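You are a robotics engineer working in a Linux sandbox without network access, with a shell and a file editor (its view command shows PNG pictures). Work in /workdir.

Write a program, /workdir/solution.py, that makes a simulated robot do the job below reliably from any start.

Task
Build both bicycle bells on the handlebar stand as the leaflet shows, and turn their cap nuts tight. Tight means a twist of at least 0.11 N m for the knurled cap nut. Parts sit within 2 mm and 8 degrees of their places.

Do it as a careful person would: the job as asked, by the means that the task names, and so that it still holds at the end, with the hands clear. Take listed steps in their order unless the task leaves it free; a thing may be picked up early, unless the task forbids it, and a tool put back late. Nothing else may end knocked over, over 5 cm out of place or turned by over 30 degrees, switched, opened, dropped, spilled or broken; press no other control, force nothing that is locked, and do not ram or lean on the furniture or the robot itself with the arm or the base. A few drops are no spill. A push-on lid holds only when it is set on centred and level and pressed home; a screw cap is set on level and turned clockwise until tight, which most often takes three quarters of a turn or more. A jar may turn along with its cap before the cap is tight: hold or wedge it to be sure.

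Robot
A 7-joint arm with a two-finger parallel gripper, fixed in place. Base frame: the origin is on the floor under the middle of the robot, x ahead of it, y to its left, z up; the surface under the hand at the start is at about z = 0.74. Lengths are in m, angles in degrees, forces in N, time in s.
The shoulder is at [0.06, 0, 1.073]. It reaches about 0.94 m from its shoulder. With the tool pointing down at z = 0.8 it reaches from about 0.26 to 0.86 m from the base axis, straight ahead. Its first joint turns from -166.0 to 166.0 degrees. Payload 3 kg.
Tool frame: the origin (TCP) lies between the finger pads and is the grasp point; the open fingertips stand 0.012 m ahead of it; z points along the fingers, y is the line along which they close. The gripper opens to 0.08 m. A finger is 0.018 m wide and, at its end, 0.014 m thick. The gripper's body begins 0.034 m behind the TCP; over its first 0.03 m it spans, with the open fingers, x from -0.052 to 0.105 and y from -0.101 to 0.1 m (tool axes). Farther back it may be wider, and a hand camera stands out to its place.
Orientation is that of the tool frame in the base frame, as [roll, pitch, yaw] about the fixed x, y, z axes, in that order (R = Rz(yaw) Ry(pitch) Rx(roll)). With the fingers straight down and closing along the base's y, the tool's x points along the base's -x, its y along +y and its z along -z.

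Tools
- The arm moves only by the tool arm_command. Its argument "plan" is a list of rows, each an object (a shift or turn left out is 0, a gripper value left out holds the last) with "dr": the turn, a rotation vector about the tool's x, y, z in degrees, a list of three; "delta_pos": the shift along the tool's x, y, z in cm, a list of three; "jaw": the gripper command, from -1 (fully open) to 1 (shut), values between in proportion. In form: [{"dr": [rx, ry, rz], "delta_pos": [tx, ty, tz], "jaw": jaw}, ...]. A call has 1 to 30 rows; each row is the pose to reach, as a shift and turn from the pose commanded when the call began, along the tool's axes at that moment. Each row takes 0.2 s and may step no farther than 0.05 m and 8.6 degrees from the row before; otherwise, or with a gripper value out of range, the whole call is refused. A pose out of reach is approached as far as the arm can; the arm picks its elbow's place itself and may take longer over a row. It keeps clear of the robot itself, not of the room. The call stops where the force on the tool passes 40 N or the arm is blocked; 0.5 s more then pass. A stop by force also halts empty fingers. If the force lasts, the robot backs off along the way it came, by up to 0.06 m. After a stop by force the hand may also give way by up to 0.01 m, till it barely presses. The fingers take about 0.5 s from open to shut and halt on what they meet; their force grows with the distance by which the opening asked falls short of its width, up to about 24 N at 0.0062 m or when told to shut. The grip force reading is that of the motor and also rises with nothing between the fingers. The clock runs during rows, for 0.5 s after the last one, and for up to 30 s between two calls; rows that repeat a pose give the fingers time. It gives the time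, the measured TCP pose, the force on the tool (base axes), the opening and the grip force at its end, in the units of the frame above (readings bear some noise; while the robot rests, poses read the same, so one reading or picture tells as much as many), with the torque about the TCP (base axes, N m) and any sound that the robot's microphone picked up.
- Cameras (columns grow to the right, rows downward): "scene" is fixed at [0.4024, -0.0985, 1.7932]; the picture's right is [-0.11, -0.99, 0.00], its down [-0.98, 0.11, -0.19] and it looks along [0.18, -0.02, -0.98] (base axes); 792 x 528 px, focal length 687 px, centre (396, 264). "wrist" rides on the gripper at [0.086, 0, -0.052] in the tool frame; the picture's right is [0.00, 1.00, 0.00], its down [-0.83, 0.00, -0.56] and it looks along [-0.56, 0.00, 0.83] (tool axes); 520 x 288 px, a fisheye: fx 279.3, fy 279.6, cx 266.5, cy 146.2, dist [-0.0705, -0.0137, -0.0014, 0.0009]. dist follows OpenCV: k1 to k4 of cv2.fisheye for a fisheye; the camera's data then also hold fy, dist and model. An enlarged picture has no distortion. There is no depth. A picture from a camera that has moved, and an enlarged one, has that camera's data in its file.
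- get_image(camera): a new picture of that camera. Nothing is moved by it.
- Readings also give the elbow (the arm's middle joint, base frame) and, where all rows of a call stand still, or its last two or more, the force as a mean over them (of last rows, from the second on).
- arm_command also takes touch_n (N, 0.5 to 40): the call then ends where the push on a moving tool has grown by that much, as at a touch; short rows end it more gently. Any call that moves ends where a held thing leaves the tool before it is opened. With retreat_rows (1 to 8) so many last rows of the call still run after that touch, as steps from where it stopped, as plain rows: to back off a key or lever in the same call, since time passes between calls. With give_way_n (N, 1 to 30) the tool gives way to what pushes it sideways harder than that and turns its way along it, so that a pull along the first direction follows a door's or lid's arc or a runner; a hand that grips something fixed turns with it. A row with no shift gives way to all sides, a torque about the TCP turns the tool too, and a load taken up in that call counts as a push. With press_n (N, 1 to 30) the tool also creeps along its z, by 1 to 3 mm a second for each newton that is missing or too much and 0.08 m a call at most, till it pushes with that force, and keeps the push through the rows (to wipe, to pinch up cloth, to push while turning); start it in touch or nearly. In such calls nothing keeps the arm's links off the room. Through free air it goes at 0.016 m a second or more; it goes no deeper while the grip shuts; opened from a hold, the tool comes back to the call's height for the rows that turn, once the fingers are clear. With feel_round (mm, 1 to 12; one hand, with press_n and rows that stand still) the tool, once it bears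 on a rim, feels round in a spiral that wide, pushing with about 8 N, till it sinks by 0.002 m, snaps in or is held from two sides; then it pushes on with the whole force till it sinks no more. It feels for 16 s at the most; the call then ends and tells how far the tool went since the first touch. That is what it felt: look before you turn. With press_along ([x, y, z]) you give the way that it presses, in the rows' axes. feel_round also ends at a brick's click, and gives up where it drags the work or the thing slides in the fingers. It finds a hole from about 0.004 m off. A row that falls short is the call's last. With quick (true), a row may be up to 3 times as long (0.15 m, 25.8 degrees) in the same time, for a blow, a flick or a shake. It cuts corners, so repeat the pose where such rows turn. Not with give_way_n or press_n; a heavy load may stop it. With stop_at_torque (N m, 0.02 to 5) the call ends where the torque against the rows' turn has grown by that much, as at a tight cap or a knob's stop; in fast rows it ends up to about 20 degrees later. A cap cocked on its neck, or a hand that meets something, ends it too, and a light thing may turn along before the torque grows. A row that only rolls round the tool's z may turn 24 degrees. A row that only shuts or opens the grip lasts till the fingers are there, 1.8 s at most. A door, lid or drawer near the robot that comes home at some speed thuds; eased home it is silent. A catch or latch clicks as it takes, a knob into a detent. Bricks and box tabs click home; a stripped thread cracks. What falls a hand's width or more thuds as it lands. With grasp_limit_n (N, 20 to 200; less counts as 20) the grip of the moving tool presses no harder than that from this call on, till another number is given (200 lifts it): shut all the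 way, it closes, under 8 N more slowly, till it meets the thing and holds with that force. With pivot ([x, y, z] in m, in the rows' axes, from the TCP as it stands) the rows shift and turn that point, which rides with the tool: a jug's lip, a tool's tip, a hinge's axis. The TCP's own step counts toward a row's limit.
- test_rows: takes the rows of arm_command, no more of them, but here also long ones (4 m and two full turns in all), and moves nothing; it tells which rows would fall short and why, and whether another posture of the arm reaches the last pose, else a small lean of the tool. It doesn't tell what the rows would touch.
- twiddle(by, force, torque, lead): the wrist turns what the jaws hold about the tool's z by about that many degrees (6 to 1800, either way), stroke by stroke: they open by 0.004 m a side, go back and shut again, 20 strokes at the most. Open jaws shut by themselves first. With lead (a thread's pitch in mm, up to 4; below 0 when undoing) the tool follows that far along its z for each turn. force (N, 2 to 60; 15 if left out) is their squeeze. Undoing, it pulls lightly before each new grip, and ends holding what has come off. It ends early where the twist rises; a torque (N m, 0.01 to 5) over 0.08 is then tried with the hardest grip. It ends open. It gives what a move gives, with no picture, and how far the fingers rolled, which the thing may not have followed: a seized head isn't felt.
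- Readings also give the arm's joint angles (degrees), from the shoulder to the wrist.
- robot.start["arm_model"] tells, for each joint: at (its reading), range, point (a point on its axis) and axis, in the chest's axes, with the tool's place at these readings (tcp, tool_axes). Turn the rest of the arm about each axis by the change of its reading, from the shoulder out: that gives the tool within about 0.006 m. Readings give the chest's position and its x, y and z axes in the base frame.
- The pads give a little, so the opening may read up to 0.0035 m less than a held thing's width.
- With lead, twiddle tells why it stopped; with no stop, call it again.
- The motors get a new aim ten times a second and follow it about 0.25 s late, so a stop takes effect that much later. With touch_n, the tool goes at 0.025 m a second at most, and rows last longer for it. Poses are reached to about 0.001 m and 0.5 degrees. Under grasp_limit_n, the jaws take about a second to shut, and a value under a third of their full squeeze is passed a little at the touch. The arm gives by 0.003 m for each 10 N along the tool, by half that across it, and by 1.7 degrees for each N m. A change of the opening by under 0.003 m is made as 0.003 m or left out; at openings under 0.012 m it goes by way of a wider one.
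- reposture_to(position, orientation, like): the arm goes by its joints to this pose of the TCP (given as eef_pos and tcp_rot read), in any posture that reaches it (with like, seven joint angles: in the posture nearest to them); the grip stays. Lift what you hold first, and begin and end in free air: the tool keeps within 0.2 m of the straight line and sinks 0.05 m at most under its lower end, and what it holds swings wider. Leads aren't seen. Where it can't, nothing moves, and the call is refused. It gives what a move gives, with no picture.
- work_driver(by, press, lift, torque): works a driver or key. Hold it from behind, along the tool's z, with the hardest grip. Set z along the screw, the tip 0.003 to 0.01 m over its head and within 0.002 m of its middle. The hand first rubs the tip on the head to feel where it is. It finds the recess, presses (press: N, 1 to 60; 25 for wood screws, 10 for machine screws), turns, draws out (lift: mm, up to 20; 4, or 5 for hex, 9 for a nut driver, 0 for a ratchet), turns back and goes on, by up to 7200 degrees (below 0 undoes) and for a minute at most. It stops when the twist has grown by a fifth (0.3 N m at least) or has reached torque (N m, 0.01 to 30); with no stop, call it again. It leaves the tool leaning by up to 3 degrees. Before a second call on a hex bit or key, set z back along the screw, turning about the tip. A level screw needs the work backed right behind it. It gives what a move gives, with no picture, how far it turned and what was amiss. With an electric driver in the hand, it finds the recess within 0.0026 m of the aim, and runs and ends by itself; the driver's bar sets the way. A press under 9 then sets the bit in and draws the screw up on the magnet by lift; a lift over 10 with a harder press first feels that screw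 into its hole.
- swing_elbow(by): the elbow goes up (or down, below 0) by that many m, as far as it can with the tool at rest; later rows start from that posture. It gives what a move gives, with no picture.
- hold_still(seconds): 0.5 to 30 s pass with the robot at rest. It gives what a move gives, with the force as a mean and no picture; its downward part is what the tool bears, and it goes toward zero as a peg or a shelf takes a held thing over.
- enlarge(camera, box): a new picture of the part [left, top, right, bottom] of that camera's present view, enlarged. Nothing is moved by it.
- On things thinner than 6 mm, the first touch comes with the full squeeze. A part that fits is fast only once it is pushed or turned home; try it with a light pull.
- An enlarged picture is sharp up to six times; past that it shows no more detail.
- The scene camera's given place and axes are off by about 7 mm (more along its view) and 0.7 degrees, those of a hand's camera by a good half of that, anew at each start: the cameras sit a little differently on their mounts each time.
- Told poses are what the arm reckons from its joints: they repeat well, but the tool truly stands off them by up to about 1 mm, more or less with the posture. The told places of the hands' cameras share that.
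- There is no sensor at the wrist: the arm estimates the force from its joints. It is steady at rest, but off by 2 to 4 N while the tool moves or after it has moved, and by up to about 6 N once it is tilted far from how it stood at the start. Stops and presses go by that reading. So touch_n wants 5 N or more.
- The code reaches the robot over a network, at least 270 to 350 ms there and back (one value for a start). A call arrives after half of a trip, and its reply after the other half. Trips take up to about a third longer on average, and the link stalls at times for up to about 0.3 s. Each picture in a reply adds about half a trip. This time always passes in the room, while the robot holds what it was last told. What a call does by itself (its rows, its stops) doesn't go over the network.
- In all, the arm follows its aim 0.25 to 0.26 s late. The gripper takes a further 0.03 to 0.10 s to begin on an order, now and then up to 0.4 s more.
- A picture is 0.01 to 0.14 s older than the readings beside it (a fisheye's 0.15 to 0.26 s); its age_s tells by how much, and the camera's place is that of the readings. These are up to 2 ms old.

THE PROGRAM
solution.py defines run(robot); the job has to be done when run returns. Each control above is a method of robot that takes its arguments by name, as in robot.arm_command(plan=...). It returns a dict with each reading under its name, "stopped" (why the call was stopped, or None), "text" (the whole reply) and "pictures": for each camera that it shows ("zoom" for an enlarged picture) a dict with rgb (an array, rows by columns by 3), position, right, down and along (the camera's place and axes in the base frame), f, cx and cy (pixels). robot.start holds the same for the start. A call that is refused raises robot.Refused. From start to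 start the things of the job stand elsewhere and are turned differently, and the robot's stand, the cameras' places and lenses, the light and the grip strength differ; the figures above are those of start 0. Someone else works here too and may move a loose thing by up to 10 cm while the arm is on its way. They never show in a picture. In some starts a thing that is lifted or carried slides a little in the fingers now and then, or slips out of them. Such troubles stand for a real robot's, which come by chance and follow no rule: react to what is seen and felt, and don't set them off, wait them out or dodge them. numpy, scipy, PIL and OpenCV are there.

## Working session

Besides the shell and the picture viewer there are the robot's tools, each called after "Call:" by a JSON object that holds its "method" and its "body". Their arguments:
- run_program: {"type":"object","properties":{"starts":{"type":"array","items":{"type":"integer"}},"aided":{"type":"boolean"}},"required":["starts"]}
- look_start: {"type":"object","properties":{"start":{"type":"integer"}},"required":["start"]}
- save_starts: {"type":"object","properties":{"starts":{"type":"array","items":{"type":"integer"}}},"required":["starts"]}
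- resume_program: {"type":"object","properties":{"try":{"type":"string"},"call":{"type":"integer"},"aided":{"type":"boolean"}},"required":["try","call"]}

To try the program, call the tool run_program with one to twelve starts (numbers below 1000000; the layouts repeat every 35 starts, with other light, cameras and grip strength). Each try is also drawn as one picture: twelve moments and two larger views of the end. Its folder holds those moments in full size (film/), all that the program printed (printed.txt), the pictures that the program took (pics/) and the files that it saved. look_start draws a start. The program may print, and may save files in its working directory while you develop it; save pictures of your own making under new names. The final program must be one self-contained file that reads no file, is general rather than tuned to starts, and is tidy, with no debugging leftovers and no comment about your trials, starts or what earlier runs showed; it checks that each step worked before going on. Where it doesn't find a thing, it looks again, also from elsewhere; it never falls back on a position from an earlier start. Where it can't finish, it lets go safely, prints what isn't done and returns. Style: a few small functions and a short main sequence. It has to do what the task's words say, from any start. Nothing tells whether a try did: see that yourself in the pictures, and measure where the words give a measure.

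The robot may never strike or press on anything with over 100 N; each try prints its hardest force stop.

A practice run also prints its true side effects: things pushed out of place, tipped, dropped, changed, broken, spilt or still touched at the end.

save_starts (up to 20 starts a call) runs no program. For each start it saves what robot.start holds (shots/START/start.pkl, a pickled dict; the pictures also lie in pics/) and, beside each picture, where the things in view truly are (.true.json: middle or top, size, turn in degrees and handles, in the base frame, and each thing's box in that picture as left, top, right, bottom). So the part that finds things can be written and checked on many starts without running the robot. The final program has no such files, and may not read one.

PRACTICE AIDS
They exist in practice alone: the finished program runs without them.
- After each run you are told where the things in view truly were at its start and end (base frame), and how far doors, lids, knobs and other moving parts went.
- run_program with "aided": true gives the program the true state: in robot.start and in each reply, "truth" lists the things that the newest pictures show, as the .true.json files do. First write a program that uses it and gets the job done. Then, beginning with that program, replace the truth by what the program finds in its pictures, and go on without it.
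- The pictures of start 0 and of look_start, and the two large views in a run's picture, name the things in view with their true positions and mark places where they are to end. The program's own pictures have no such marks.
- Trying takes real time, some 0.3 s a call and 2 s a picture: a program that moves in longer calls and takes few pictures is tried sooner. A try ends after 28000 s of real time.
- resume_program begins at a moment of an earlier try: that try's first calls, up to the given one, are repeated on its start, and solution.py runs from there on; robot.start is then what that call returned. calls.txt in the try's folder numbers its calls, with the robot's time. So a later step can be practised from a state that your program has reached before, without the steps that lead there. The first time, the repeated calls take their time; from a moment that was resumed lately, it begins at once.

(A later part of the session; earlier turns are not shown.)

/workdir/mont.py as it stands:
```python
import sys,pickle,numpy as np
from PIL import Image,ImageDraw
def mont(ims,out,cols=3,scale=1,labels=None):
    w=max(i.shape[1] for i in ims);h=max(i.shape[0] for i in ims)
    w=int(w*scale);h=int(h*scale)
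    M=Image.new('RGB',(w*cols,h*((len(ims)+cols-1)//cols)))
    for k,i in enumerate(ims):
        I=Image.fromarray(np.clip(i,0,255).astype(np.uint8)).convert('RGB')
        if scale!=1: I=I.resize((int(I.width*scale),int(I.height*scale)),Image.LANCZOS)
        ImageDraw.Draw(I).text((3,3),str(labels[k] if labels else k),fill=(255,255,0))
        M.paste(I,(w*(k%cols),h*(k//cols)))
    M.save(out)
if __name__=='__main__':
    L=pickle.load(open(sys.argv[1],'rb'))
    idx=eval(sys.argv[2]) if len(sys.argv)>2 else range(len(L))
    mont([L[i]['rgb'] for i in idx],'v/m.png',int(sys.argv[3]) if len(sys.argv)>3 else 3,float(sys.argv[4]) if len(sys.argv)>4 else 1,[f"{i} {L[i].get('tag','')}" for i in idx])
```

```bash
cd /workdir && cat src/d_fit.py src/e_see.py src/f_arm.py
```

```text
# ---------------------------------------------------------------- fitting models to pictures

def pixels(shot, points):
    """Where points, given in the camera's axes, fall in its picture."""
    return shot.focal * points[..., :2] / np.maximum(points[..., 2:], 1e-3) + shot.centre


def edge_profiles(shot, to_camera, points, directions, reach):
    """For model edge points: pixels, normals and the picture's relative contrast along each normal."""
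    at = pixels(shot, moved(to_camera, points))
    tangent = pixels(shot, moved(to_camera, points + directions * 0.1 * MM)) - at
    tangent /= norm(tangent, axis=1)[:, None] + 1e-12
    normal = tangent @ [[0, 1], [-1, 0]]
    steps = np.arange(-reach - 1, reach + 2)[None, :, None]
    lines = [np.float32(at[:, None] + steps * normal[:, None] + side * tangent[:, None]) for side in (-2, 0, 2)]
    colour = sum(cv2.remap(shot.smooth, line, None, cv2.INTER_LINEAR, borderMode=cv2.BORDER_REPLICATE) for line in lines) / 3
    brightness = ndimage.uniform_filter1d(colour.mean(axis=2), 9, axis=1)[:, 1:-1]
    contrast = norm(colour[:, 2:] - colour[:, :-2], axis=2)
    contrast[((at < 3) | (at > np.array(shot.smooth.shape[1::-1]) - 4)).any(axis=1)] = 0
    return at, normal, contrast, contrast / (brightness + 30)


def match_edges(shot, solids, to_camera, blockers, reach):
    """Pairs the model's edge points with the picture's edges up to reach (m) away: points, pixels, normals, weights."""
    points, directions = visible_edges(solids, to_camera, blockers)
    if not len(points):
        return points, np.zeros((0, 2)), np.zeros((0, 2)), np.zeros(0)
    reach = int(max(3, reach * shot.focal / max(moved(to_camera, points)[:, 2].mean(), 0.02)))
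    at, normal, contrast, relative = edge_profiles(shot, to_camera, points, directions, reach)
    clarity = (relative ** 2 / (relative ** 2 + 0.12 ** 2))[:, 1:-1]
    peaks = (contrast[:, 1:-1] > contrast[:, :-2]) & (contrast[:, 1:-1] >= contrast[:, 2:])
    best = (peaks * clarity * np.exp(-(np.arange(1 - reach, reach) / reach) ** 2)).argmax(axis=1)
    rows = np.arange(len(at))
    before, top, after = (contrast[rows, best + k] for k in range(3))
    offset = best + 1 - reach + np.clip(0.5 * (before - after) / np.minimum(before - 2 * top + after, -1e-6), -1, 1)
    return points, at + offset[:, None] * normal, normal, (peaks * clarity)[rows, best]


def fit(scenes, place, spread, reaches):
    """Adjusts parameters until the models' edges lie on the pictures' edges.

    scenes holds (shot, solids, blockers); place(parameters) gives each scene's model-to-camera pose; spread is how
    far from zero each parameter is expected. Returns the parameters and the share of edges that the pictures show.
    """
    x, spread = np.zeros(len(spread)), np.array(spread, float)
    for reach in reaches:
        pairs = [match_edges(shot, solids, to_camera, blockers, reach * MM)
                 for (shot, solids, blockers), to_camera in zip(scenes, place(x))]
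        clarity = np.concatenate([pair[3] for pair in pairs])

        def misses(values):
            gaps = []
            for (shot, _, _), to_camera, (points, at, normal, _) in zip(scenes, place(values), pairs):
                seen = moved(to_camera, points)
                gaps.append(((pixels(shot, seen) - at) * normal).sum(axis=1) * seen[:, 2] / shot.focal / MM)
            return np.concatenate(gaps)

        slopes = np.stack([misses(x + step) - misses(x) for step in np.eye(len(x)) * 1e-6], axis=1) / 1e-6
        miss, step, scale = misses(x), np.zeros(len(x)), 0.3 * reach
        for _ in range(4):
            weight = clarity / (1 + ((miss + slopes @ step) / scale) ** 2) ** 2 / (3 * scale) ** 2
            normal_matrix = slopes.T * weight @ slopes + np.diag(spread ** -2)
            step = -np.linalg.solve(normal_matrix, slopes.T * weight @ miss + x / spread ** 2)
        x = x + step
    return x, (clarity * np.exp(-(misses(x) / 0.25) ** 2)).sum() / max(len(clarity), 1)


# ---------------------------------------------------------------- colours

TABLE, WOOD, UNSEEN = GROUND, 7, 8


def colour_features(image):
    """Redness, blueness and brightness, all logarithmic."""
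    logs = np.log(image + 4)
    return logs[..., 0] - logs[..., 1], logs[..., 2] - logs[..., 1], logs.mean(axis=2)


def table_colour(image):
    red, blue, bright = colour_features(image)
    green = (red < -0.1) & (blue < 0.05)
    return np.array([np.median(feature[green]) for feature in (red, blue, bright)]) if green.mean() > 0.1 else None


def paint_labels(image, table):
    """Sorts the pixels by paint; the table's colour sets the white balance."""
    red, blue, bright = colour_features(image)
    red, blue = red - (table[0] + 0.245), blue - (table[1] + 0.12)
    labels = np.where(bright > table[2] - 0.15, PALE, DARK).astype(np.uint8)
    labels[red < -0.12] = TABLE
    labels[(red > 0.14) & (blue < -0.1)] = WOOD
    labels[blue > 0.14] = BLUE
    labels[red > 0.58] = RED
    labels[(blue < -0.6) & (red < -0.75 * blue)] = YELLOW
    near = [cv2.dilate(np.uint8(labels == paint), np.ones((5, 5))) > 0 for paint in (TABLE, WOOD)]
    labels[near[0] & near[1] & (labels == np.clip(labels, PALE, DARK)) & (blue < -0.08) & (bright < table[2] + 0.3)] = WOOD
    return labels


def outline(shot, solid, to_camera, scale=1.0, origin=(0, 0)):
    """A solid's outline in a picture, in sixteenths of a pixel."""
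    points = (pixels(shot, moved(to_camera, solid.corners)) - origin) * scale
    return cv2.convexHull(np.int32(np.clip(points, -1e5, 1e5) * 16))


def painted(shot, solids, to_camera, scale, origin, size):
    """A small drawing of the solids' paints."""
    canvas, eye = np.zeros((size, size), np.uint8), inv(to_camera)[:3, 3]
    for solid in sorted(solids, key=lambda s: s.corners[:, 2].max() if eye[2] > 0 else -s.corners[:, 2].min()):
        if np.ptp(solid.corners[:, 2]) > 0.1 * MM or (eye[2] > solid.corners[0, 2]) == (solid.corners[0, 2] > MM):
            cv2.fillConvexPoly(canvas, outline(shot, solid, to_camera, scale, origin), solid.paint, shift=4)
    return canvas


def paint_gains(labels, paint):
    """How much each pixel speaks for or against a surface of this paint."""
    gains = np.full(UNSEEN + 1, -0.4, np.float32)
    gains[[TABLE, WOOD]], gains[UNSEEN], gains[paint] = -0.7, 0, 1
    if paint == MIRROR:
        gains[:], gains[[PALE, DARK]] = -0.05, 0.5
    elif paint != PALE:
        gains[PALE] = 0
    if paint in (PALE, BLUE):
        gains[DARK] = 0.1
    if paint == YELLOW:
        gains[[WOOD, RED]] = -0.25, 0
    return gains[labels]


def orientations(kind):
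    """Ways in which a part may lie."""
    if kind.turns:
        return [turn(Z, yaw) @ turn(Y, pitch) @ turn(X, roll) for yaw in range(0, 360 // kind.turns, 12)
                for roll in (0, 35, -35, 75, -75, 100, -100, 180) for pitch in ((0, 17, -17) if abs(roll) < 40 else (0,))]
    leans = {GEAR: (16, 33, 60, 90, 120, 150), SPACER: (30, 60, 90), NUT: (25, 60, 90, 125, 160)}.get(kind, (10, 20, 35))
    return [np.eye(4), turn(X, 180)] + [turn(Z, yaw) @ turn(X, lean) for lean in leans for yaw in range(0, 360, 20)]


def nearest_point(shots, spots, guess):
    """The point that the shots show at these pixels; along a single ray it stays near the guess."""
    matrix, vector = np.eye(3) * 1e-4, guess * 1e-4
    for shot, spot in zip(shots, spots):
        ray = shot.camera[:3, :3] @ np.r_[(spot - shot.centre) / shot.focal, 1]
        across = np.eye(3) - np.outer(ray, ray) / ray.dot(ray)
        matrix, vector = matrix + across, vector + across @ shot.camera[:3, 3]
    return np.linalg.solve(matrix, vector)


def paint_search(kind, shots, guess, turns, slack):
    """For each orientation, the place within slack of the guess where the paints agree best: (score, pose), best first."""
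    paints, size, windows = sorted({solid.paint for solid in kind.solids}), 56, []
    for shot in shots:
        seen = moved(inv(shot.camera), guess)
        scale = 42 * seen[2] / (kind.size * shot.focal)
        margin = int(42 * slack / kind.size) + 1
        origin = pixels(shot, seen) - size / 2 / scale
        warp = np.c_[np.eye(2) * scale, margin - origin * scale]
        gains = [cv2.warpAffine(cv2.GaussianBlur(paint_gains(shot.labels, paint), (0, 0), 0.4 / scale), warp,
                                (size + 2 * margin,) * 2) for paint in paints]
        windows.append((shot, scale, origin, margin, np.dstack(gains)))
    found = []
    for rotation in turns:
        where, score, spots = shift(*guess) @ rotation @ shift(*-kind.middle), 0, []
        for shot, scale, origin, margin, gains in windows:
            drawing = painted(shot, kind.solids, inv(shot.camera) @ where, scale, origin, size)
            _, best, _, corner = cv2.minMaxLoc(cv2.matchTemplate(gains, np.float32(drawing[..., None] == paints), cv2.TM_CCORR))
            score += best / len(shots)
            spots.append(origin + (size / 2 + np.array(corner) - margin) / scale)
        found.append((score, shift(*nearest_point(shots, spots, guess) - guess) @ where))
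    return sorted(found, key=lambda item: -item[0])


def paint_agreement(kind, shot, where):
    """From about 1 for the right part in the right pose down to 0; its paint spilling over the outline counts against."""
    size, to_camera = shot.labels.shape[0], inv(shot.camera) @ where
    drawing = painted(shot, kind.solids, to_camera, 1, (0, 0), size)
    gains = sum(paint_gains(shot.labels[drawing == paint], paint).sum() for paint in {s.paint for s in kind.solids})
    reach = int(2.5 * MM * shot.focal / max(moved(to_camera, kind.middle)[2], 0.05))
    around = (cv2.dilate(drawing, np.ones((2 * reach + 1,) * 2)) > 0) & (drawing == 0)
    area = ((drawing > 0) & (drawing != MIRROR) & (shot.labels != UNSEEN)).sum() + 0.3 * (drawing == MIRROR).sum()
    return (gains - np.isin(shot.labels[around], list(kind.paints)).sum()) / (area + 50)


def refine(kind, shots, where, reaches, spread=(3, 3, 10), blockers=()):
    """Fits a part's pose to the edges. Returns the pose and the share of edges seen.

    spread tells how far off the pose may be: across and along the first line of sight in mm, and in degrees.
    """
    middle = moved(where, kind.middle)
    axes = shift(*middle) @ swing(Z, middle - shots[0].camera[:3, 3])
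    scenes = [(shot, kind.solids, [(solids, inv(where) @ at) for solids, at in [(shot.fingers, shot.tool), *blockers]]) for shot in shots]
    cameras, back = [inv(shot.camera) @ axes for shot in shots], inv(axes) @ where
    x, share = fit(scenes, lambda x: [camera @ nudge(x) @ back for camera in cameras],
                   [spread[0] * MM, spread[0] * MM, spread[1] * MM, *np.radians([spread[2]] * 3)], reaches)
    return axes @ nudge(x) @ back, share


def find_pose(kind, shots, guess):
    """The pose of a part that lies near the guess, and how well the pictures bear it out."""
    guess = moved(paint_search(kind, shots, guess, orientations(kind)[::5], 0.025)[0][1], kind.middle)
    distinct = []
    for _, where in paint_search(kind, shots, guess, orientations(kind), 0.004 + kind.size / 5):
        axes = slice(0 if kind.turns == 1 else 2, 3)
        if len(distinct) < 8 and all(norm((where - other)[:3, axes]) > 0.45 for other in distinct):
            distinct.append(where)
    results = []
    for where in distinct:
        where, share = refine(kind, shots, where, (2, 2, 1.5, 1, 0.7, 0.5))
        results.append((share, np.mean([paint_agreement(kind, shot, where) for shot in shots]), where))
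    share, agreement, where = max(results, key=lambda result: result[0] + result[1])
    trials = [where @ turn(Z, yaw) for yaw in ((0, 4.4, 8.9) if kind is GEAR else (0,))]
    where, share = max((refine(kind, shots, trial, (1, 0.7, 0.5, 0.4, 0.3)) for trial in trials), key=lambda result: result[1])
    return where, share, agreement


# ---------------------------------------------------------------- the arm

FULLY_OPEN = 0.08
DOWN = turn(Y, 180)


def between(start, end, share):
    step = inv(start) @ end
    return start @ nudge(share * np.r_[step[:3, 3], rotvec(step)])


def spins(axis, point, radians):
    """Poses of turns about one line, one for each angle."""
    cross = np.cross(np.eye(3), axis)
    result = np.tile(np.eye(4), (len(radians), 1, 1))
    result[:, :3, :3] += np.sin(radians)[:, None, None] * cross + (1 - np.cos(radians))[:, None, None] * (cross @ cross)
    result[:, :3, 3] = point - result[:, :3, :3] @ point
    return result


class Joints:
    """The arm's joints. The elbow is kept on top, because the tool's small errors change with the posture."""

    def __init__(self, start):
        model, chest = start["arm_model"], pose(start["chest position"], np.array(start["chest axes"]).T)
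        self.zero, self.limits, self.points = np.array(model["at"]), np.array(model["range"]), moved(chest, model["point"])
        self.axes = np.array(model["axis"]) @ chest[:3, :3].T
        self.axes /= norm(self.axes, axis=1)[:, None]
        self.tool, self.shoulder = chest @ pose(model["tcp"], np.array(model["tool_axes"]).T), self.points[0]
        self.limits[[3, 5], 0] = 28, 6

    def chain(self, angles):
        """For rows of joint angles: the tool's poses and each joint's axis and point."""
        so_far, axes, points = np.tile(np.eye(4), (len(angles), 1, 1)), [], []
        for axis, point, change in zip(self.axes, self.points, np.radians(angles - self.zero).T):
            axes.append(so_far[:, :3, :3] @ axis)
            points.append(so_far[:, :3, :3] @ point + so_far[:, :3, 3])
            so_far = so_far @ spins(axis, point, change)
        return so_far @ self.tool, np.stack(axes, axis=1), np.stack(points, axis=1)

    def descend(self, tools, swivel, wrist):
        """Joint angles that reach the poses with the third joint at swivel, and their room to the limits in degrees."""
        angles, free = np.tile([0.0, 30, swivel, 100, wrist, 50, 0], (len(tools), 1)), [0, 1, 3, 4, 5]
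        angles[:, 0] = bearing((tools[:, :3, 3] - 0.15 * tools[:, :3, 2] - self.shoulder).T) - 0.6 * swivel
        for _ in range(12):
            now, axes, points = self.chain(angles)
            miss = np.hstack([tools[:, :3, 3] - now[:, :3, 3], 0.2 * (tools[:, :3, 2] - now[:, :3, 2])])
            slopes = np.dstack([np.cross(axes, now[:, None, :3, 3] - points), 0.2 * np.cross(axes, now[:, None, :3, 2])])[:, free]
            step = np.linalg.solve(slopes @ slopes.transpose(0, 2, 1) + 2e-5 * np.eye(5), slopes @ miss[..., None])[..., 0]
            angles[:, free] += np.degrees(step * 0.5 / np.maximum(abs(step).max(axis=1, keepdims=True), 0.5))
        roll = np.degrees(np.arctan2(*[(now[:, :3, k] * tools[:, :3, 0]).sum(axis=1) for k in (1, 0)]))
        middle = self.limits[6].mean()
        angles[:, 6] = (roll - middle + 180) % 360 - 180 + middle
        room = np.minimum(angles - self.limits[:, 0], self.limits[:, 1] - angles).min(axis=1)
        return angles, np.where(norm(miss, axis=1) < 0.5 * MM, room, -99)

    def solve(self, tools):
        """Joint angles for tool poses and how awkward each posture is: 0 for an easy one, infinite if out of reach."""
        tools = np.reshape(tools, (-1, 4, 4))
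        best, strain = np.zeros((len(tools), 7)), np.full(len(tools), np.inf)
        for swivel, wrist in ((0, 0), (25, -90), (-25, 90), (50, -100), (-50, 100)):
            todo = np.flatnonzero(strain > abs(swivel) / 40)
            angles, room = self.descend(tools[todo], swivel, wrist)
            cost = np.where(room > 0, abs(swivel) / 40 + np.maximum(0, 1 - room / 10) ** 2 * 2, np.inf)
            better = cost < strain[todo]
            best[todo[better]], strain[todo[better]] = angles[better], cost[better]
        return best, strain

    def facing(self, azimuth, radius, height, lean=0.0):
        """A tool pose at a distance from the shoulder's axis; the fingers point down and lean outward by so many degrees."""
        return shift(*self.shoulder[:2]) @ turn(Z, azimuth) @ shift(radius, 0, height) @ turn(Y, -lean) @ DOWN


class Arm:
    """Moves the tool and keeps the newest readings."""

    def __init__(self, robot):
        self.robot, self.joints, self.jaw = robot, Joints(robot.start), -1.0
        self.note(robot.start)

    def note(self, reply):
        self.tool = pose(reply["eef_pos"], Rotation.from_euler("xyz", reply["tcp_rot"], degrees=True).as_matrix())
        self.angles, self.opening, self.reply = np.array(reply["joint angles"]), reply["grip_width"], reply
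        return not reply["stopped"]

    def rows(self, ways, **options):
        plan = [{"delta_pos": list(100 * way[:3]), "dr": list(np.degrees(way[3:])), "jaw": self.jaw} for way in ways]
        return self.note(self.robot.arm_command(plan=plan, **options))

    def move(self, target, speed=0.15, **options):
        """A straight move; tells whether it ran without a stop."""
        while True:
            step = inv(self.tool) @ target
            way = np.r_[step[:3, 3], rotvec(step)]
            count = int(max(norm(way[:3]) / (0.2 * speed), np.degrees(norm(way[3:])) / 8)) + 1
            if count < 30:
                return self.rows([way * min(k / count, 1) for k in range(1, count + 2)], **options)
            if not self.rows([way * k / max(count, 31) for k in range(1, 31)], **options):
                return False
            if norm((inv(self.tool) @ target)[:3, 3]) > norm(way[:3]) - MM and norm(way[3:]) < 1:
                return False

    def travel(self, target):
        """A move by the joints through free air."""
        angles = self.joints.solve(target)[0][0]
        orientation = Rotation.from_matrix(target[:3, :3]).as_euler("xyz", degrees=True)
        try:
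            return self.note(self.robot.reposture_to(position=list(target[:3, 3]), orientation=list(orientation), like=list(angles)))
        except self.robot.Refused:
            return False

    def set_jaws(self, opening):
        self.jaw = float(np.clip(1 - 2 * opening / FULLY_OPEN, -1, 1))
        self.rows([np.zeros(6)] * 2)
```

```bash
cd /workdir && cat src/g_eye.py src/h_room.py src/i_plan.py
```

```text
# ---------------------------------------------------------------- the hand camera

def camera_pose(picture):
    left, _, right = np.linalg.svd(np.array([picture[axis] for axis in ("right", "down", "along")]).T)
    return pose(picture["position"], left @ right)


class Shot:
    """An enlarged picture with its paints and the poses of camera and tool."""

    def __init__(self, picture, eye):
        self.smooth = cv2.GaussianBlur(np.float32(picture["rgb"]), (0, 0), 0.8)
        self.focal, self.centre = picture["f"], np.array([picture["cx"], picture["cy"]]) - 0.5
        self.told, self.fingers = camera_pose(picture), fingers(eye.arm.opening)
        self.locate(eye)
        colour = table_colour(self.smooth)
        eye.table = eye.table if colour is None else colour
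        self.labels = paint_labels(self.smooth, eye.table)
        self.cover(self.fingers, self.tool)

    def locate(self, eye):
        self.tool = self.told @ inv(eye.told_mount)
        self.camera = self.tool @ eye.mount

    def silhouette(self, solids, where, margin=0.0):
        mask, to_camera = np.zeros(self.labels.shape, np.uint8), inv(self.camera) @ where
        for solid in solids:
            cv2.fillConvexPoly(mask, outline(self, solid, to_camera), 1, shift=4)
        reach = int(min(margin * self.focal / max(norm(to_camera[:3, 3]), 0.05), 20)) + 1
        return cv2.dilate(mask, cv2.getStructuringElement(cv2.MORPH_ELLIPSE, (2 * reach + 1,) * 2)) > 0

    def cover(self, solids, where, margin=0.0):
        self.labels[self.silhouette(solids, where, margin)] = UNSEEN


class Eye:
    """The hand camera: where it is told to sit on the tool, and where it is found to sit."""

    def __init__(self, arm):
        self.arm, self.lens, self.table = arm, arm.robot.start["pictures"]["wrist"], np.array([-0.245, -0.12, 4.4])
        self.told_mount = self.mount = inv(arm.tool) @ camera_pose(self.lens)
        self.mounts = []

    def take(self, point=None, span=1.0):
        """A picture that spans so many metres around a point, or the widest one."""
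        lens, (rows, columns) = self.lens, self.lens["rgb"].shape[:2]
        seen = Z if point is None else moved(inv(self.arm.tool @ self.mount), point)
        at = cv2.fisheye.distortPoints((seen[:2] / max(seen[2], 0.01))[None, None], np.array(
            [[lens["f"], 0, lens["cx"]], [0, lens["fy"], lens["cy"]], [0, 0, 1.0]]), np.array(lens["dist"], float))[0, 0]
        half = np.clip(lens["f"] * np.arctan(span / 2 / norm(seen)), columns / 12, rows / 2)
        x, y = np.clip(at, (half, half / 2), (columns - half, rows - half / 2))
        box = [float(edge) for edge in (x - half, y - half / 2, x + half, y + half / 2)]
        shot = Shot(self.arm.robot.enlarge(camera="wrist", box=box)["pictures"]["zoom"], self)
        self.mounts.append(inv(self.arm.tool) @ shot.told)
        self.arm.tool = shot.tool
        return shot

    def average_told_mount(self):
        steps = [inv(self.told_mount) @ mount for mount in self.mounts]
        self.told_mount = self.told_mount @ nudge(np.median([np.r_[step[:3, 3], rotvec(step)] for step in steps], axis=0))
# ---------------------------------------------------------------- what stands on the table

BOARD = 0.01


def grow(image, reach):
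    return cv2.dilate(image, cv2.getStructuringElement(cv2.MORPH_ELLIPSE, (2 * reach + 1,) * 2))


def large_patches(mask, cells):
    _, patches, sizes, _ = cv2.connectedComponentsWithStats(cv2.morphologyEx(np.uint8(mask), cv2.MORPH_OPEN, np.ones((9, 9))))
    return (sizes[:, cv2.CC_STAT_AREA] > cells)[patches] & (patches > 0)


class Room:
    """Maps of the table, a cell to the millimetre; rows run away from the robot. Heights count from the table's top."""

    def __init__(self, frame):
        self.frame, self.shape = frame @ shift(0.25, -0.75), (850, 1500)
        self.loose, self.bulky, self.built = np.zeros((3, *self.shape), np.float32)

    def cells(self, points):
        local = moved(inv(self.frame), points)
        return tuple(np.clip(np.rint(local[..., k] / MM), 0, self.shape[k] - 1).astype(np.int32) for k in (0, 1))

    def point(self, row, column, height=0.0):
        return moved(self.frame, np.stack(np.broadcast_arrays(row * MM, column * MM, height), axis=-1))

    def window(self, point, reach):
        return tuple(slice(max(int(cell) - reach, 0), min(int(cell) + reach, size)) for cell, size in zip(self.cells(point), self.shape))

    def project(self, shot, labels, height, window):
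        """A picture's labels as they fall on the level at that height."""
        rows, columns = window
        to_camera = inv(shot.camera) @ self.frame @ shift(rows.start * MM, columns.start * MM, height)
        lens = np.array([[shot.focal, 0, shot.centre[0]], [0, shot.focal, shot.centre[1]], [0, 0, 1]])
        return cv2.warpPerspective(labels, lens @ (to_camera[:3, [1, 0, 3]] * (MM, MM, 1)), (columns.stop - columns.start, rows.stop - rows.start),
                                   flags=cv2.INTER_NEAREST | cv2.WARP_INVERSE_MAP, borderValue=UNSEEN)

    def carve(self, shots, window, without=((), np.eye(4))):
        """Renews the heights of loose things: a spot is taken if no picture shows the table or a board behind it."""
        labels = [np.where(shot.silhouette(*without, 1.2 * MM), UNSEEN, cv2.medianBlur(shot.labels, 5 if shot.focal > 500 else 3))
                  .astype(np.uint8) for shot in shots]
        heights = self.loose[window]
        for height in np.array([1, 4, 7, 10, 13, 16, 20, 24, 28, 33]) * MM:
            seen = np.array([self.project(shot, label, height, window) for shot, label in zip(shots, labels)])
            if height < 2 * MM:
                heights[np.all([self.project(shot, shot.labels, height, window) != UNSEEN for shot in shots], axis=0)] = 0
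            free = ((seen == TABLE) | ((seen == WOOD) & (height > BOARD + MM))).any(axis=0)
            taken = ~free & ((seen != UNSEEN).sum(axis=0) >= (1 if height < BOARD + MM else 2))
            heights[taken] = np.maximum(heights[taken], height)

    def survey(self, shots):
        """Renews all maps from wide pictures: cloth is taken as a low mound, the leaflet and the wall as a slope."""
        whole = tuple(slice(0, size) for size in self.shape)
        seen = np.array([self.project(shot, shot.labels, 0.0, whole) for shot in shots])
        table, ground = (seen == TABLE).any(axis=0), ((seen == TABLE) | (seen == WOOD)).any(axis=0)
        cloth = large_patches((seen == RED).any(axis=0) & ~table, 7000)
        tall = large_patches(~ground & ~cloth & (seen != UNSEEN).any(axis=0), 12000)
        self.bulky = np.float32(np.maximum(np.minimum(1.4 * MM * np.cumsum(tall & np.maximum.accumulate(table), axis=0), 0.27) * tall,
                                           np.minimum(0.6 * MM * cv2.distanceTransform(np.uint8(cloth), cv2.DIST_L2, 3), 0.06)))
        self.loose[:] = 0
        self.carve(shots, whole)
        self.loose[tall | cloth] = 0
        self.table = table
        seen = np.array([self.project(shot, shot.labels, BOARD, whole)[::2, ::2] for shot in shots])
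        share = (grow(np.uint8(tall | cloth), 5)[::2, ::2] == 0) / np.maximum((seen != UNSEEN).sum(axis=0), 1)
        self.paints = {paint: np.float32((seen == paint).sum(axis=0) * share) for paint in (PALE, DARK, BLUE, RED, YELLOW)}
        self.refresh()

    def add(self, solids, where):
        for solid in solids:
            corners = moved(where, solid.corners)
            top = np.zeros_like(self.built)
            cv2.fillConvexPoly(top, cv2.convexHull(np.stack(self.cells(corners)[::-1], axis=1)), corners[:, 2].max() - self.frame[2, 3])
            np.maximum(self.built, top, out=self.built)
        self.refresh()

    def refresh(self):
        heights = np.maximum(np.maximum(self.loose, self.bulky), self.built)
        self.fine, self.coarse = grow(heights, 1), grow(heights, 10)

    def gaps(self, points, coarse=False):
        """How far points are above whatever is under them."""
        return points[..., 2] - self.frame[2, 3] - (self.coarse if coarse else self.fine)[self.cells(points)]

    def sightings(self, kind):
        """Places where the paints are as they would be with such a part, the likeliest first."""
        reach = int(0.3 * kind.size / MM) + 2
        disc = np.float32(cv2.getStructuringElement(cv2.MORPH_ELLIPSE, (2 * reach + 1,) * 2)) * 4
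        areas = {paint: cv2.filter2D(share, -1, disc) for paint, share in self.paints.items()}
        likeness = 1 - sum(abs(area - kind.paints.get(paint, 0)) for paint, area in areas.items()) / (
            sum(areas.values()) + sum(kind.paints.values()))
        density = cv2.GaussianBlur(sum(self.paints[paint] for paint in kind.paints), (0, 0), reach / 2.5)
        rows, columns = np.nonzero((density == grow(density, reach)) & (likeness > 0.25))
        order = np.argsort(-likeness[rows, columns])
        return list(self.point(2 * rows[order], 2 * columns[order], BOARD))

    def forget(self, point, reach):
        """Strikes the paints around a point off the survey."""
        for share in self.paints.values():
            cv2.circle(share, tuple(int(cell) // 2 for cell in self.cells(point)[::-1]), int(reach / MM / 2), 0, -1)
# ---------------------------------------------------------------- choosing poses for the hand

SLACK = 6 * MM
Grasp = collections.namedtuple("Grasp", "cost tool held grip")


def grid(*axes):
    return np.array(list(itertools.product(*axes)), float)


def finger_points(opening):
    """Points on the fingers, including the way that they close."""
    tips = grid(np.linspace(-9, 9, 7), np.linspace(-1.5, 14, 6), [12.4])
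    shanks = [(x, y + (y > 0) * max(-0.7 * z - 3, 0), z) for x, y, z in grid((-9, 9), (0, 7, 14), (8, 4, 0, -6, -12, -22))]
    shanks += [(0, 14 + max(-0.7 * z - 3, 0), z) for z in (4, -4, -12, -22)]
    points = np.vstack([tips, shanks]) * MM + Y * opening / 2
    return np.vstack([points, points * (1, -1, 1)])


BODY = MM * np.vstack([
    grid((-20, 0, 20), np.linspace(-101, 101, 13), [-34]), grid((-33, 33), np.linspace(-101, 101, 13), (-46, -75, -100)),
    grid([-52.4], np.linspace(-45, 45, 7), (-46, -70, -100)), grid((50, 68), np.linspace(-45, 45, 7), [-48]),
    grid((84, 100), np.linspace(-45, 45, 7), [-54]), grid([105], np.linspace(-45, 45, 7), (-62, -85, -105))])
UNDERSIDE = np.array([-Z] + [moved(turn(Z, yaw) @ turn(Y, lean), -Z) for yaw in range(0, 360, 30) for lean in (30, 65)])


def spread_over(tools, points):
    return np.einsum("nij,pj->npi", tools[:, :3, :3], points, optimize=True) + tools[:, None, :3, 3]


def intrusion(gaps, margin):
    """A cost for points that come closer than the margin to what is under them."""
    depths = np.maximum(margin - gaps, 0) / MM
    return 3 * np.minimum(depths.max(axis=1), 2) + 0.3 * depths.max(axis=1) + 0.05 * (depths > 1).sum(axis=1)


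class Planner:
    """Rates poses of the hand by reach and by room; a cost of about 6 or more means that something is in the way."""

    def __init__(self, joints, room):
        self.joints, self.room = joints, room

    def crowding(self, tools, opening, margin=0.0):
        return (intrusion(self.room.gaps(spread_over(tools, finger_points(opening)), coarse=margin > 0), 0.7 * MM + margin)
                + intrusion(self.room.gaps(spread_over(tools, BODY), coarse=True), 2 * MM + margin))

    def wrist_crowding(self, angles):
        tools, axes, points = self.joints.chain(angles)
        balls = np.stack([tools[:, :3, 3] - 0.14 * tools[:, :3, 2], tools[:, :3, 3] - 0.22 * tools[:, :3, 2],
                          points[:, 5] + 0.05 * axes[:, 5], points[:, 5] - 0.05 * axes[:, 5], points[:, 5] - 0.1 * axes[:, 4]], axis=1)
        return intrusion(self.room.gaps((balls[:, :, None] + 0.06 * UNDERSIDE).reshape(len(angles), -1, 3), coarse=True), 3 * MM)

    def strain(self, tools):
        angles, strain = self.joints.solve(tools)
        return strain + 2 * self.wrist_crowding(angles)

    def way_is_free(self, start, end, opening, load):
        """Whether a move by the joints keeps the hand and the points that it carries off everything."""
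        angles = start + np.linspace(0, 1, int(abs(end - start).max() / 2) + 3)[:, None] * (end - start)
        tools = self.joints.chain(angles)[0]
        gaps = self.room.gaps(spread_over(tools, np.vstack([finger_points(opening), BODY, load])), coarse=True)
        return gaps.min() > 8 * MM + min(abs(end - start).max(), 60) * 0.3 * MM and not self.wrist_crowding(angles).any()

    def viewpoints(self, point, mount, count, near, distance=0.137):
        """Tool poses from which the camera sees the point from clearly different sides."""
        azimuth = bearing(point - self.joints.shoulder)
        choices = grid((0, 0.04), (0, 15, 30), range(-180, 180, 15))
        tools = np.array([self.joints.facing(azimuth, 0, 0, lean) @ turn(Z, yaw) for _, lean, yaw in choices])
        rays = tools[:, :3, :3] @ mount[:3, 2]
        tools[:, :3, 3] = point - rays * (distance + choices[:, :1]) - tools[:, :3, :3] @ mount[:3, 3]
        sight = point - rays[:, None] * np.arange(0.035, 0.13, 0.004)[:, None]
        cost = (self.strain(tools) + self.crowding(tools, FULLY_OPEN, 0.015) + 0.3 * intrusion(self.room.gaps(sight), 0.008)
                + choices[:, 0] * 15 + choices[:, 1] / 25 + abs(choices[:, 2]) / 300 + 4 * (rays[:, 2] > -0.55))
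        cost += np.array([angle(tool[:3, 0], near[:3, 0]) for tool in tools]) / 300
        apart = np.degrees(np.arccos(np.clip(rays @ rays.T, -1, 1)))
        pairs = cost[:, None] * 1.01 + cost + np.maximum(45 - apart, 0) / 8
        chosen = list(np.unravel_index(pairs.argmin(), pairs.shape))
        while len(chosen) < count:
            chosen.append((cost + np.maximum(45 - apart[chosen].min(axis=0), 0) / 8).argmin())
        return tools[chosen[:count]]

    def grasps(self, kind, lying):
        """For each direction from which the part can be taken, the best grasp."""
        found, offsets = [], grid((0, -3, 3, -6, 6), [0], (2, 4, 6, 7, 8, 9, 10, 11.5, 13)) * MM
        level = 0 if kind.turns else bearing(lying[2, :2])
        for grip in kind.grips:
            patch = grid(np.linspace(-1, 1, 3) * grip.half_x, [0], np.linspace(-1, 1, 7) * grip.half_z) * MM
            for yaw, pitch in grid(grip.yaws, range(-180, 180, 4)):
                tool = lying @ shift(*np.array(grip.centre) * MM) @ turn(Z, level + yaw) @ DOWN @ turn(Y, pitch)
                if abs(tool[2, 1]) > 0.45 or not -45 < np.degrees(np.arctan2(tool[2, 0], -tool[2, 2])) < 62:
                    continue
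                on_pad = (moved(turn(Y, -pitch), patch) + offsets[:, None]) / MM
                inside = np.clip(np.minimum(9 - abs(on_pad[..., 0]), 7.6 - abs(on_pad[..., 2] - 3.6)) / 1.5, 0, 1)
                cost = 8 * (1 - inside.mean(axis=1)) ** 2 + ((offsets / (12 * MM, 1, 16 * MM)) ** 2).sum(axis=1) + 3 * tool[2, 1] ** 2
                if kind is NUT and pitch == 0:
                    cost += 20 * (offsets[:, 0] != 0)
                best = np.argsort(cost)[:24]
                tools = np.array([tool @ shift(*-offset) for offset in offsets[best]])
                cost = cost[best] + self.crowding(tools, grip.width * MM + SLACK)
                found.append(Grasp(cost.min(), tools[cost.argmin()], inv(tools[cost.argmin()]) @ lying, grip))
        strain = self.strain(np.array([grasp.tool for grasp in found]))
        return [grasp._replace(cost=grasp.cost + extra) for grasp, extra in zip(found, strain) if extra < np.inf]

    def seating(self, kind, held, width, seat):
        """The cost of putting a held part on its seat, and the best turn for it there."""
        seats = np.array([seat @ turn(Z, yaw) for yaw in np.arange(0, 360, 360 / (kind.turns or 24))])
        tools, pitch = seats @ inv(held), angle(held[:3, 2], -Z)
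        cost = self.crowding(tools, width + SLACK) + self.strain(tools) + (pitch / 20) ** 2
        cost += np.array([angle(tool[:3, 0], self.joints.shoulder - seat[:3, 3]) for tool in tools]) / 400
        if kind is LEVER:
            cost += 1.5 * (held[0, 0] < 0)
        if kind is NUT:
            cost += 30 * (pitch > 5 or norm(held[:2, 3]) > 1.5 * MM)
        return cost.min(), seats[cost.argmin()]

    def release(self, kind, held, width):
        """The cost of letting a held part go as upright as can be, and the tool's pose for it over the origin."""
        leans = np.arange(-48, 66, 1.5)
        downs = np.c_[-np.sin(np.radians(leans)), 0 * leans, np.cos(np.radians(leans))]
        part = (moved(held, kind.corners) @ downs.T).max(axis=0) + 0.5 * MM
        heights = np.max([part, (finger_points(width) @ downs.T).max(axis=0) + MM, (BODY @ downs.T).max(axis=0) + 2.5 * MM], axis=0)
        cost = np.degrees(np.arccos(np.clip(-downs @ held[:3, 2], -1, 1))) / 7 + ((heights - part) / MM) ** 2 / 25 + abs(leans) / 100
        tool = DOWN @ turn(Y, leans[cost.argmin()])
        return cost.min(), shift(*-moved(tool @ held, kind.middle)[:2], heights[cost.argmin()]) @ tool

    def choose_grasp(self, kind, lying, seat, failed):
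        """The best grasp, and whether it leads straight to the seat. Grasps like those that failed cost more."""
        options, grasps = [], self.grasps(kind, lying)
        grasps = sorted(((grasp.cost + sum(4 for tool in failed if norm((tool - grasp.tool)[:3, 2]) < 0.3 and
                                           abs(tool[:3, 1] @ grasp.tool[:3, 1]) > 0.9), grasp) for grasp in grasps),
                        key=lambda item: item[0] + (angle(item[1].held[:3, 2], -Z) / 20) ** 2)
        for cost, grasp in [item for item in grasps if item[1].grip.seats][:40]:
            options.append((cost + self.seating(kind, grasp.held, grasp.grip.width * MM, seat)[0], grasp, True))
        for cost, grasp in grasps[:300]:
            options.append((cost + 7 + self.release(kind, grasp.held, grasp.grip.width * MM)[0], grasp, False))
        return min(options, key=lambda option: option[0], default=(0, None, False))

    def free_spot(self, kind, held, width, near):
        """A tool pose for letting a held part go on a clear patch of the table."""
        clear = cv2.distanceTransform(np.uint8(self.room.table & (self.room.fine < 5 * MM)), cv2.DIST_L2, 3)[::20, ::20] * MM
        rows, columns = np.nonzero(clear > 0.025)
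        spots = self.room.point(20 * rows, 20 * columns)
        cost = (np.maximum(0.075 - clear[rows, columns], 0) * 80 + norm(spots - near, axis=1) * 2
                + abs(norm((spots - self.joints.shoulder)[:, :2], axis=1) - 0.58) * 12)
        best, release = np.argsort(cost)[:25], self.release(kind, held, width)[1]
        tools = np.array([shift(*spot) @ turn(Z, yaw) @ release for spot in spots[best] for yaw in range(0, 360, 30)])
        return tools[(np.repeat(cost[best], 12) + self.crowding(tools, width + 2 * SLACK) + 2 * self.strain(tools)).argmin()]
```

```bash
cd /workdir && cat src/j_work.py x/debug.py x/t.py dev.py build.py
```

```text
# ---------------------------------------------------------------- getting about and finding things

NOTHING = np.zeros((0, 3))
BASE = Kind("bell base", BELL_BASE, {}, [])


def raised(tool, by):
    return shift(z=by) @ tool


class Scout:
    """Moves the hand about over the table and finds the stand and the parts."""

    def __init__(self, robot):
        self.arm = Arm(robot)
        self.eye, self.joints, self.load, self.fitted = Eye(self.arm), self.arm.joints, NOTHING, []
        self.stand = self.room = self.planner = None

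    def go(self, target):
        """Goes to a pose in free air by the lowest way that is clear."""
        for floor in self.room.frame[2, 3] + np.array([0, 0.06, 0.09, 0.12, 0.15, 0.18, 0.22, 0.26, 0.32]):
            ends = [self.lifted(tool, floor) for tool in (self.arm.tool, target)]
            angles, strain = self.joints.solve(ends)
            start = self.arm.angles if ends[0] is self.arm.tool or strain[0] == np.inf else angles[0]
            if strain[1] < np.inf and self.planner.way_is_free(start, angles[1], max(self.arm.opening, 0.02), self.load):
                break
        return ((ends[0] is self.arm.tool or self.arm.move(ends[0], 0.1)) and self.arm.travel(ends[1])
                and (ends[1] is target or self.arm.move(target, 0.1)))

    def lifted(self, tool, floor):
        """The pose brought up to the floor; high and far out it is also drawn in, to stay in reach."""
        if tool[2, 3] >= floor:
            return tool
        outward = (tool[:3, 3] - self.joints.shoulder) * (1, 1, 0)
        pull = np.clip(floor - self.room.frame[2, 3] - 0.15, 0, max(norm(outward) - 0.6, 0))
        return shift(*-pull * outward / norm(outward)) @ raised(tool, floor - tool[2, 3])

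    def overview(self, azimuth, radius=0.62):
        target = self.joints.facing(azimuth, radius, 1.09, -24)
        self.go(target) if self.planner else self.arm.travel(target)
        return self.eye.take()

    def spot_stand(self):
        """The stand's rough pose; the search begins where the scene camera points."""
        scene, level = camera_pose(self.arm.robot.start["pictures"]["scene"]), 0.74
        azimuth = bearing(scene[:3, 3] + scene[:3, 2] * (level - scene[2, 3]) / scene[2, 2] - self.joints.shoulder)
        results = []
        for offset in (0, -16, 16, -32, 32):
            shot = self.overview(azimuth + offset)
            guess = self.joints.facing(azimuth + offset, 0.63, level + WHOLE_STAND.middle[2])[:3, 3]
            for _, where in paint_search(WHOLE_STAND, [shot], guess, [turn(Z, yaw) for yaw in range(0, 180, 5)], 0.2)[:2]:
                eye = shot.camera[:3, 3]
                middle = moved(where, WHOLE_STAND.middle)
                where = shift(*(middle - eye) * (guess - middle)[2] / (middle - eye)[2]) @ where
                for half_turn in (0, 180):
                    start = where @ turn(Z, half_turn)
                    x, _ = fit([(shot, WHOLE_STAND.solids, ())], lambda x: [inv(shot.camera) @ start @ nudge([*x[:3], 0, 0, x[3]])],
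                               [0.01, 0.01, 0.002, 0.1], (12, 8, 6, 4, 3))
                    found = start @ nudge([*x[:3], 0, 0, x[3]])
                    inside = abs(pixels(shot, moved(inv(shot.camera) @ found, WHOLE_STAND.corners)) - 260).max() < 260
                    results.append((paint_agreement(WHOLE_STAND, shot, found) - 0.3 * (not inside), found))
            print("stand", [round(r[0], 2) for r in results])
            if max(result[0] for result in results) > 0.5:
                break
        return max(results, key=lambda result: result[0])[1]

    def calibrate(self, stand):
        """Fits the camera's mount and the stand's pose to pictures of both bell plates and of the fingers."""
        azimuth, shots, finger_shots = bearing(stand[:3, 3] - self.joints.shoulder), [], []
        for bell, yaws in zip(BELLS, ((-75, 0, 75), (100, 25, -50))):
            for yaw, opening in zip(yaws, (0.024, 0.044, 0.064)):
                middle = moved(stand @ bell, 0.02 * Z)
                self.arm.travel(shift(*middle + 0.075 * Z) @ turn(Z, azimuth + yaw) @ DOWN)
                self.arm.set_jaws(opening)
                shots.append(self.eye.take(middle, 0.1))
                if bell is BELLS[0]:
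                    finger_shots.append(self.eye.take(self.arm.tool[:3, 3], opening + 0.035))
        self.eye.average_told_mount()
        mount = self.eye.told_mount
        for shot in shots + finger_shots:
            shot.locate(self.eye)
        hands = [(shot, shot.fingers, ()) for shot in finger_shots]
        x, _ = fit(hands, lambda x: [inv(mount @ shift(*x))] * len(hands), [0.005] * 3, (6, 5, 4, 3, 2, 1.5, 1))
        mount, results = mount @ shift(*x), []
        for where in (stand, stand @ turn(Z, 180)):
            scenes = [(shot, WHOLE_STAND.solids, [(shot.fingers, inv(where) @ shot.tool)]) for shot in shots]
            x, _ = fit(scenes, lambda x: [inv(shot.tool @ mount) @ where @ nudge(x) for shot in shots],
                       [0.01, 0.01, 0.003, 1e-4, 1e-4, 0.03], (8, 6, 4, 3, 2))
            where = where @ nudge(x)
            x, share = fit(scenes + hands, lambda x: [inv(shot.tool @ mount @ nudge(x[:6])) @ where @ nudge(x[6:]) for shot in shots]
                           + [inv(mount @ nudge(x[:6]))] * len(hands), [0.002] * 3 + [0.007] * 3 + [0.003] * 3 + [0.001, 0.001, 0.01], (2, 1.5, 1, 0.7, 0.5))
            results.append((share, mount @ nudge(x[:6]), where @ nudge(x[6:])))
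        print("calibration", [round(r[0], 2) for r in results])
        share, self.eye.mount, self.stand = max(results, key=lambda result: result[0])
        return share

    def set_up(self):
        self.calibrate(self.spot_stand())
        frame = shift(*self.joints.shoulder[:2], self.stand[2, 3]) @ turn(Z, bearing(self.stand[:3, 3] - self.joints.shoulder))
        self.room = Room(frame)
        self.room.add(WHOLE_STAND.solids, self.stand)
        self.arm.move(raised(self.arm.tool, 0.06))
        self.arm.set_jaws(FULLY_OPEN)
        self.survey()
        self.planner = Planner(self.joints, self.room)

    def masked(self, shot):
        """The shot with the stand and all that is fitted to it struck out."""
        shot = copy.copy(shot)
        shot.labels = shot.labels.copy()
        for solids, where in [(WHOLE_STAND.solids, self.stand), *self.fitted]:
            shot.cover(solids, where, 2 * MM)
        return shot

    def survey(self, offset=0, radius=0.62):
        middle = bearing(self.room.frame[:3, 0])
        sweep = np.array([-36, -18, 0, 18, 36]) * (1 if bearing(self.arm.tool[:3, 3] - self.joints.shoulder) < middle else -1)
        self.room.survey([self.masked(self.overview(middle + offset + azimuth, radius)) for azimuth in sweep])

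    def examine(self, kind, guess):
        """Looks closely for a part near the guess. Returns its pose, or None."""
        for _ in range(2):
            shots = []
            for view in self.planner.viewpoints(guess, self.eye.mount, 2, self.arm.tool):
                self.go(view)
                shots.append(self.eye.take(guess, kind.size + 0.06))
            where, share, agreement = find_pose(kind, shots, guess)
            print(" examine", kind.name, guess.round(3), "share %.2f agreement %.2f tilt %.0f" % (share, agreement, tilt(where)), moved(where, kind.middle).round(4))
            if agreement < 0.3:
                return None
            if norm(moved(where, kind.middle) - guess) < 0.02:
                break
            guess = moved(where, kind.middle)
        if share < 0.25 or agreement < 0.55:
            return None
        self.room.carve([self.masked(shot) for shot in shots], self.room.window(guess, 75), (kind.solids, where))
        self.room.refresh()
        return where

    def find(self, kind, hints):
        """Finds a part: first at the hints, then where the survey shows one, then with new surveys from elsewhere."""
        for fresh in (None, (0, 0.62), (9, 0.7), (-9, 0.52)):
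            if fresh:
                self.survey(*fresh)
            for guess in ([] if fresh else hints) + self.room.sightings(kind)[:4]:
                where = self.examine(kind, guess)
                if where is not None:
                    return where
        return None
import pickle,time
LOG=[]
def _wrap():
    init=Shot.__init__
    def new(self,picture,eye):
        init(self,picture,eye)
        self.n=len(LOG)
        LOG.append(dict(picture,grip=eye.arm.opening,tcp=(self.tool[:3,3],self.tool[:3,:3]),q=eye.arm.angles,t=eye.arm.reply['time_s'],told_mount=eye.told_mount,mount=eye.mount,table=eye.table,fits=[]))
    Shot.__init__=new
    global refine
    old=refine
    def refine(kind,shots,where,reaches,*a,**k):
        r=old(kind,shots,where,reaches,*a,**k)
        if sys._getframe(1).f_code.co_name not in('find_pose','<genexpr>'):
            for s in shots: LOG[s.n]['fits'].append((kind.name,where,r[0],r[1],s.camera))
        return r
    global find_pose
    oldf=find_pose
    def find_pose(kind,shots,guess,*a,**k):
        r=oldf(kind,shots,guess,*a,**k)
        for s in shots: LOG[s.n]['fits'].append((kind.name,shift(*guess),r[0],r[1],s.camera))
        return r
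    note=Arm.note
    def n2(self,reply):
        ok=note(self,reply)
        if not ok and 'force on the tool changed' not in reply['stopped']: print('  STOP t=%.0f'%reply['time_s'],reply['stopped'][:150])
        for l in reply['text'].split('\n'):
            if any(w in l for w in('leant','sound','thud','click','crack','heard','short')) and not l.startswith('stopped'): print('  NOTE t=%.0f'%reply['time_s'],l[:150])
        return ok
    Arm.note=n2
import sys
_wrap()
np.set_printoptions(precision=4,suppress=True,linewidth=160)
def save(extra=None):
    pickle.dump(LOG,open('log.pkl','wb'))
    if extra is not None: pickle.dump(extra,open('extra.pkl','wb'))
def run(robot):
    s=Scout(robot); X={}
    try:
        t0=time.process_time(); s.set_up(); print('setup',s.arm.reply['time_s'],time.process_time()-t0)
        m=inv(s.eye.told_mount)@s.eye.mount; print('mount',m[:3,3]*1e3,np.degrees(rotvec(m)),'stand',s.stand[:3,3],bearing(s.stand[:3,0]),tilt(s.stand))
        X.update(stand=s.stand,room=copy.deepcopy(s.room.__dict__),start={k:v for k,v in robot.start.items() if k!='pictures'})
        X['room']={k:v for k,v in X['room'].items() if k not in('fine','coarse')}
        for kind in (LEVER,GEAR,STRIKER,SPACER,RED_DOME,BRASS_DOME,NUT):
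            G=s.room.sightings(kind); print(kind.name,[g[:2].round(3).tolist() for g in G[:4]])
            for g in G[:1 if 'dome' in kind.name else 2]:
                w=s.examine(kind,g)
                if w is not None: s.room.forget(moved(w,kind.middle),kind.size/2)
        print('end',s.arm.reply['time_s'],time.process_time()-t0)
    finally: save(X)
import glob,pickle,sys,time
for f in sorted(glob.glob('/workdir/src/[a-y]_*.py')): exec(compile(open(f).read(),f,'exec'))
from mont import mont
class OShot:
    def __init__(s,p,mount=np.eye(4)):
        s.rgb=p['rgb']; s.smooth=cv2.GaussianBlur(np.float32(p['rgb']),(0,0),.8); s.focal=p['f']; s.centre=np.array([p['cx'],p['cy']])-.5
        U,_,V=np.linalg.svd(np.array([p['right'],p['down'],p['along']]).T)
        s.told=pose(p['position'],U@V); s.camera=s.told@mount; s.tool=pose(p['tcp'][0],p['tcp'][1]); s.p=p; s.opening=p['grip']
def overlay(shot,items,k=1,crop=None):
    im=cv2.resize(np.ascontiguousarray(shot.rgb),None,fx=k,fy=k,interpolation=cv2.INTER_CUBIC)
    allp=[]
    for solids,T,bl in items:
        P,_=visible_edges(solids,T,bl); u=(pixels(shot,moved(T,P))+.5)*k-.5; allp.append(u)
        for q in u: cv2.circle(im,(int(q[0]*16),int(q[1]*16)),12,(255,0,255),-1,cv2.LINE_AA,4)
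    if crop:
        u=np.concatenate(allp); c=((u.min(0)+u.max(0))/2); h=int((u.max(0)-u.min(0)).max()/2+12*k)
        im=cv2.resize(cv2.getRectSubPix(im,(2*h,2*h),tuple(map(float,c))),(crop,crop),interpolation=cv2.INTER_AREA)
    return im
def load(n): return pickle.load(open(f'/workdir/runs/{n}/log.pkl','rb'))
np.set_printoptions(precision=3,suppress=True,linewidth=160)
def dress(s,table):
    s.fingers=fingers(s.opening); s.labels=paint_labels(s.smooth,table)
    for f in s.fingers: cv2.fillConvexPoly(s.labels,outline(s,f,inv(s.camera)@s.tool),UNSEEN,shift=4)
    return s
PAL=np.array([(40,110,60),(240,240,240),(0,0,0),(40,60,255),(255,0,0),(255,230,0),(0,255,255),(130,80,40),(150,0,150)],np.uint8)
KN={'thumb lever':LEVER,'bell gear':GEAR,'bell striker':STRIKER,'bell spacer':SPACER,'red bell dome':RED_DOME,'brass bell dome':BRASS_DOME,'knurled cap nut':NUT}
KINDS={k.name:k for k in (LEVER,GEAR,STRIKER,SPACER,RED_DOME,BRASS_DOME,NUT,BASE,WHOLE_STAND)}
class NS:
    def __init__(s,**k): s.__dict__.update(k)
def shot_of(p,last=None):
    q=last or p
    s=Shot(p,NS(arm=NS(opening=p['grip']),table=p['table'],told_mount=q['told_mount'],mount=q['mount'])); s.rgb=p['rgb']; s.p=p
    return s
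def extra(n): return pickle.load(open(f'/workdir/runs/{n}/extra.pkl','rb'))
def hcol(h):
    return cv2.applyColorMap(np.uint8(np.clip(np.sqrt(np.maximum(h,0)/.1),0,1)*255),cv2.COLORMAP_TURBO)[::-1,::-1,::-1]
def show(L,idx,out='v/m.png',cols=5,size=320,crop=True):
    ims=[]
    for i in idx:
        s=shot_of(L[i]); it=[(KINDS[f[0]].solids,inv(f[4])@f[2],[(s.fingers,inv(f[2])@s.tool)]) for f in L[i]['fits']]
        ims.append(overlay(s,it,2,size) if it and crop else cv2.resize(overlay(s,it,2),(size,size),interpolation=cv2.INTER_AREA))
    mont(ims,out,cols,1,[f"{i} t{L[i]['t']:.0f} "+' '.join('%.2f'%f[3] for f in L[i]['fits']) for i in idx])
import glob,sys
parts=sorted(glob.glob('/workdir/src/[a-y]_*.py'))+['/workdir/'+a for a in sys.argv[1:]]
open('/workdir/solution.py','w').write('\n\n\n'.join(open(f).read().strip() for f in parts)+'\n')
```

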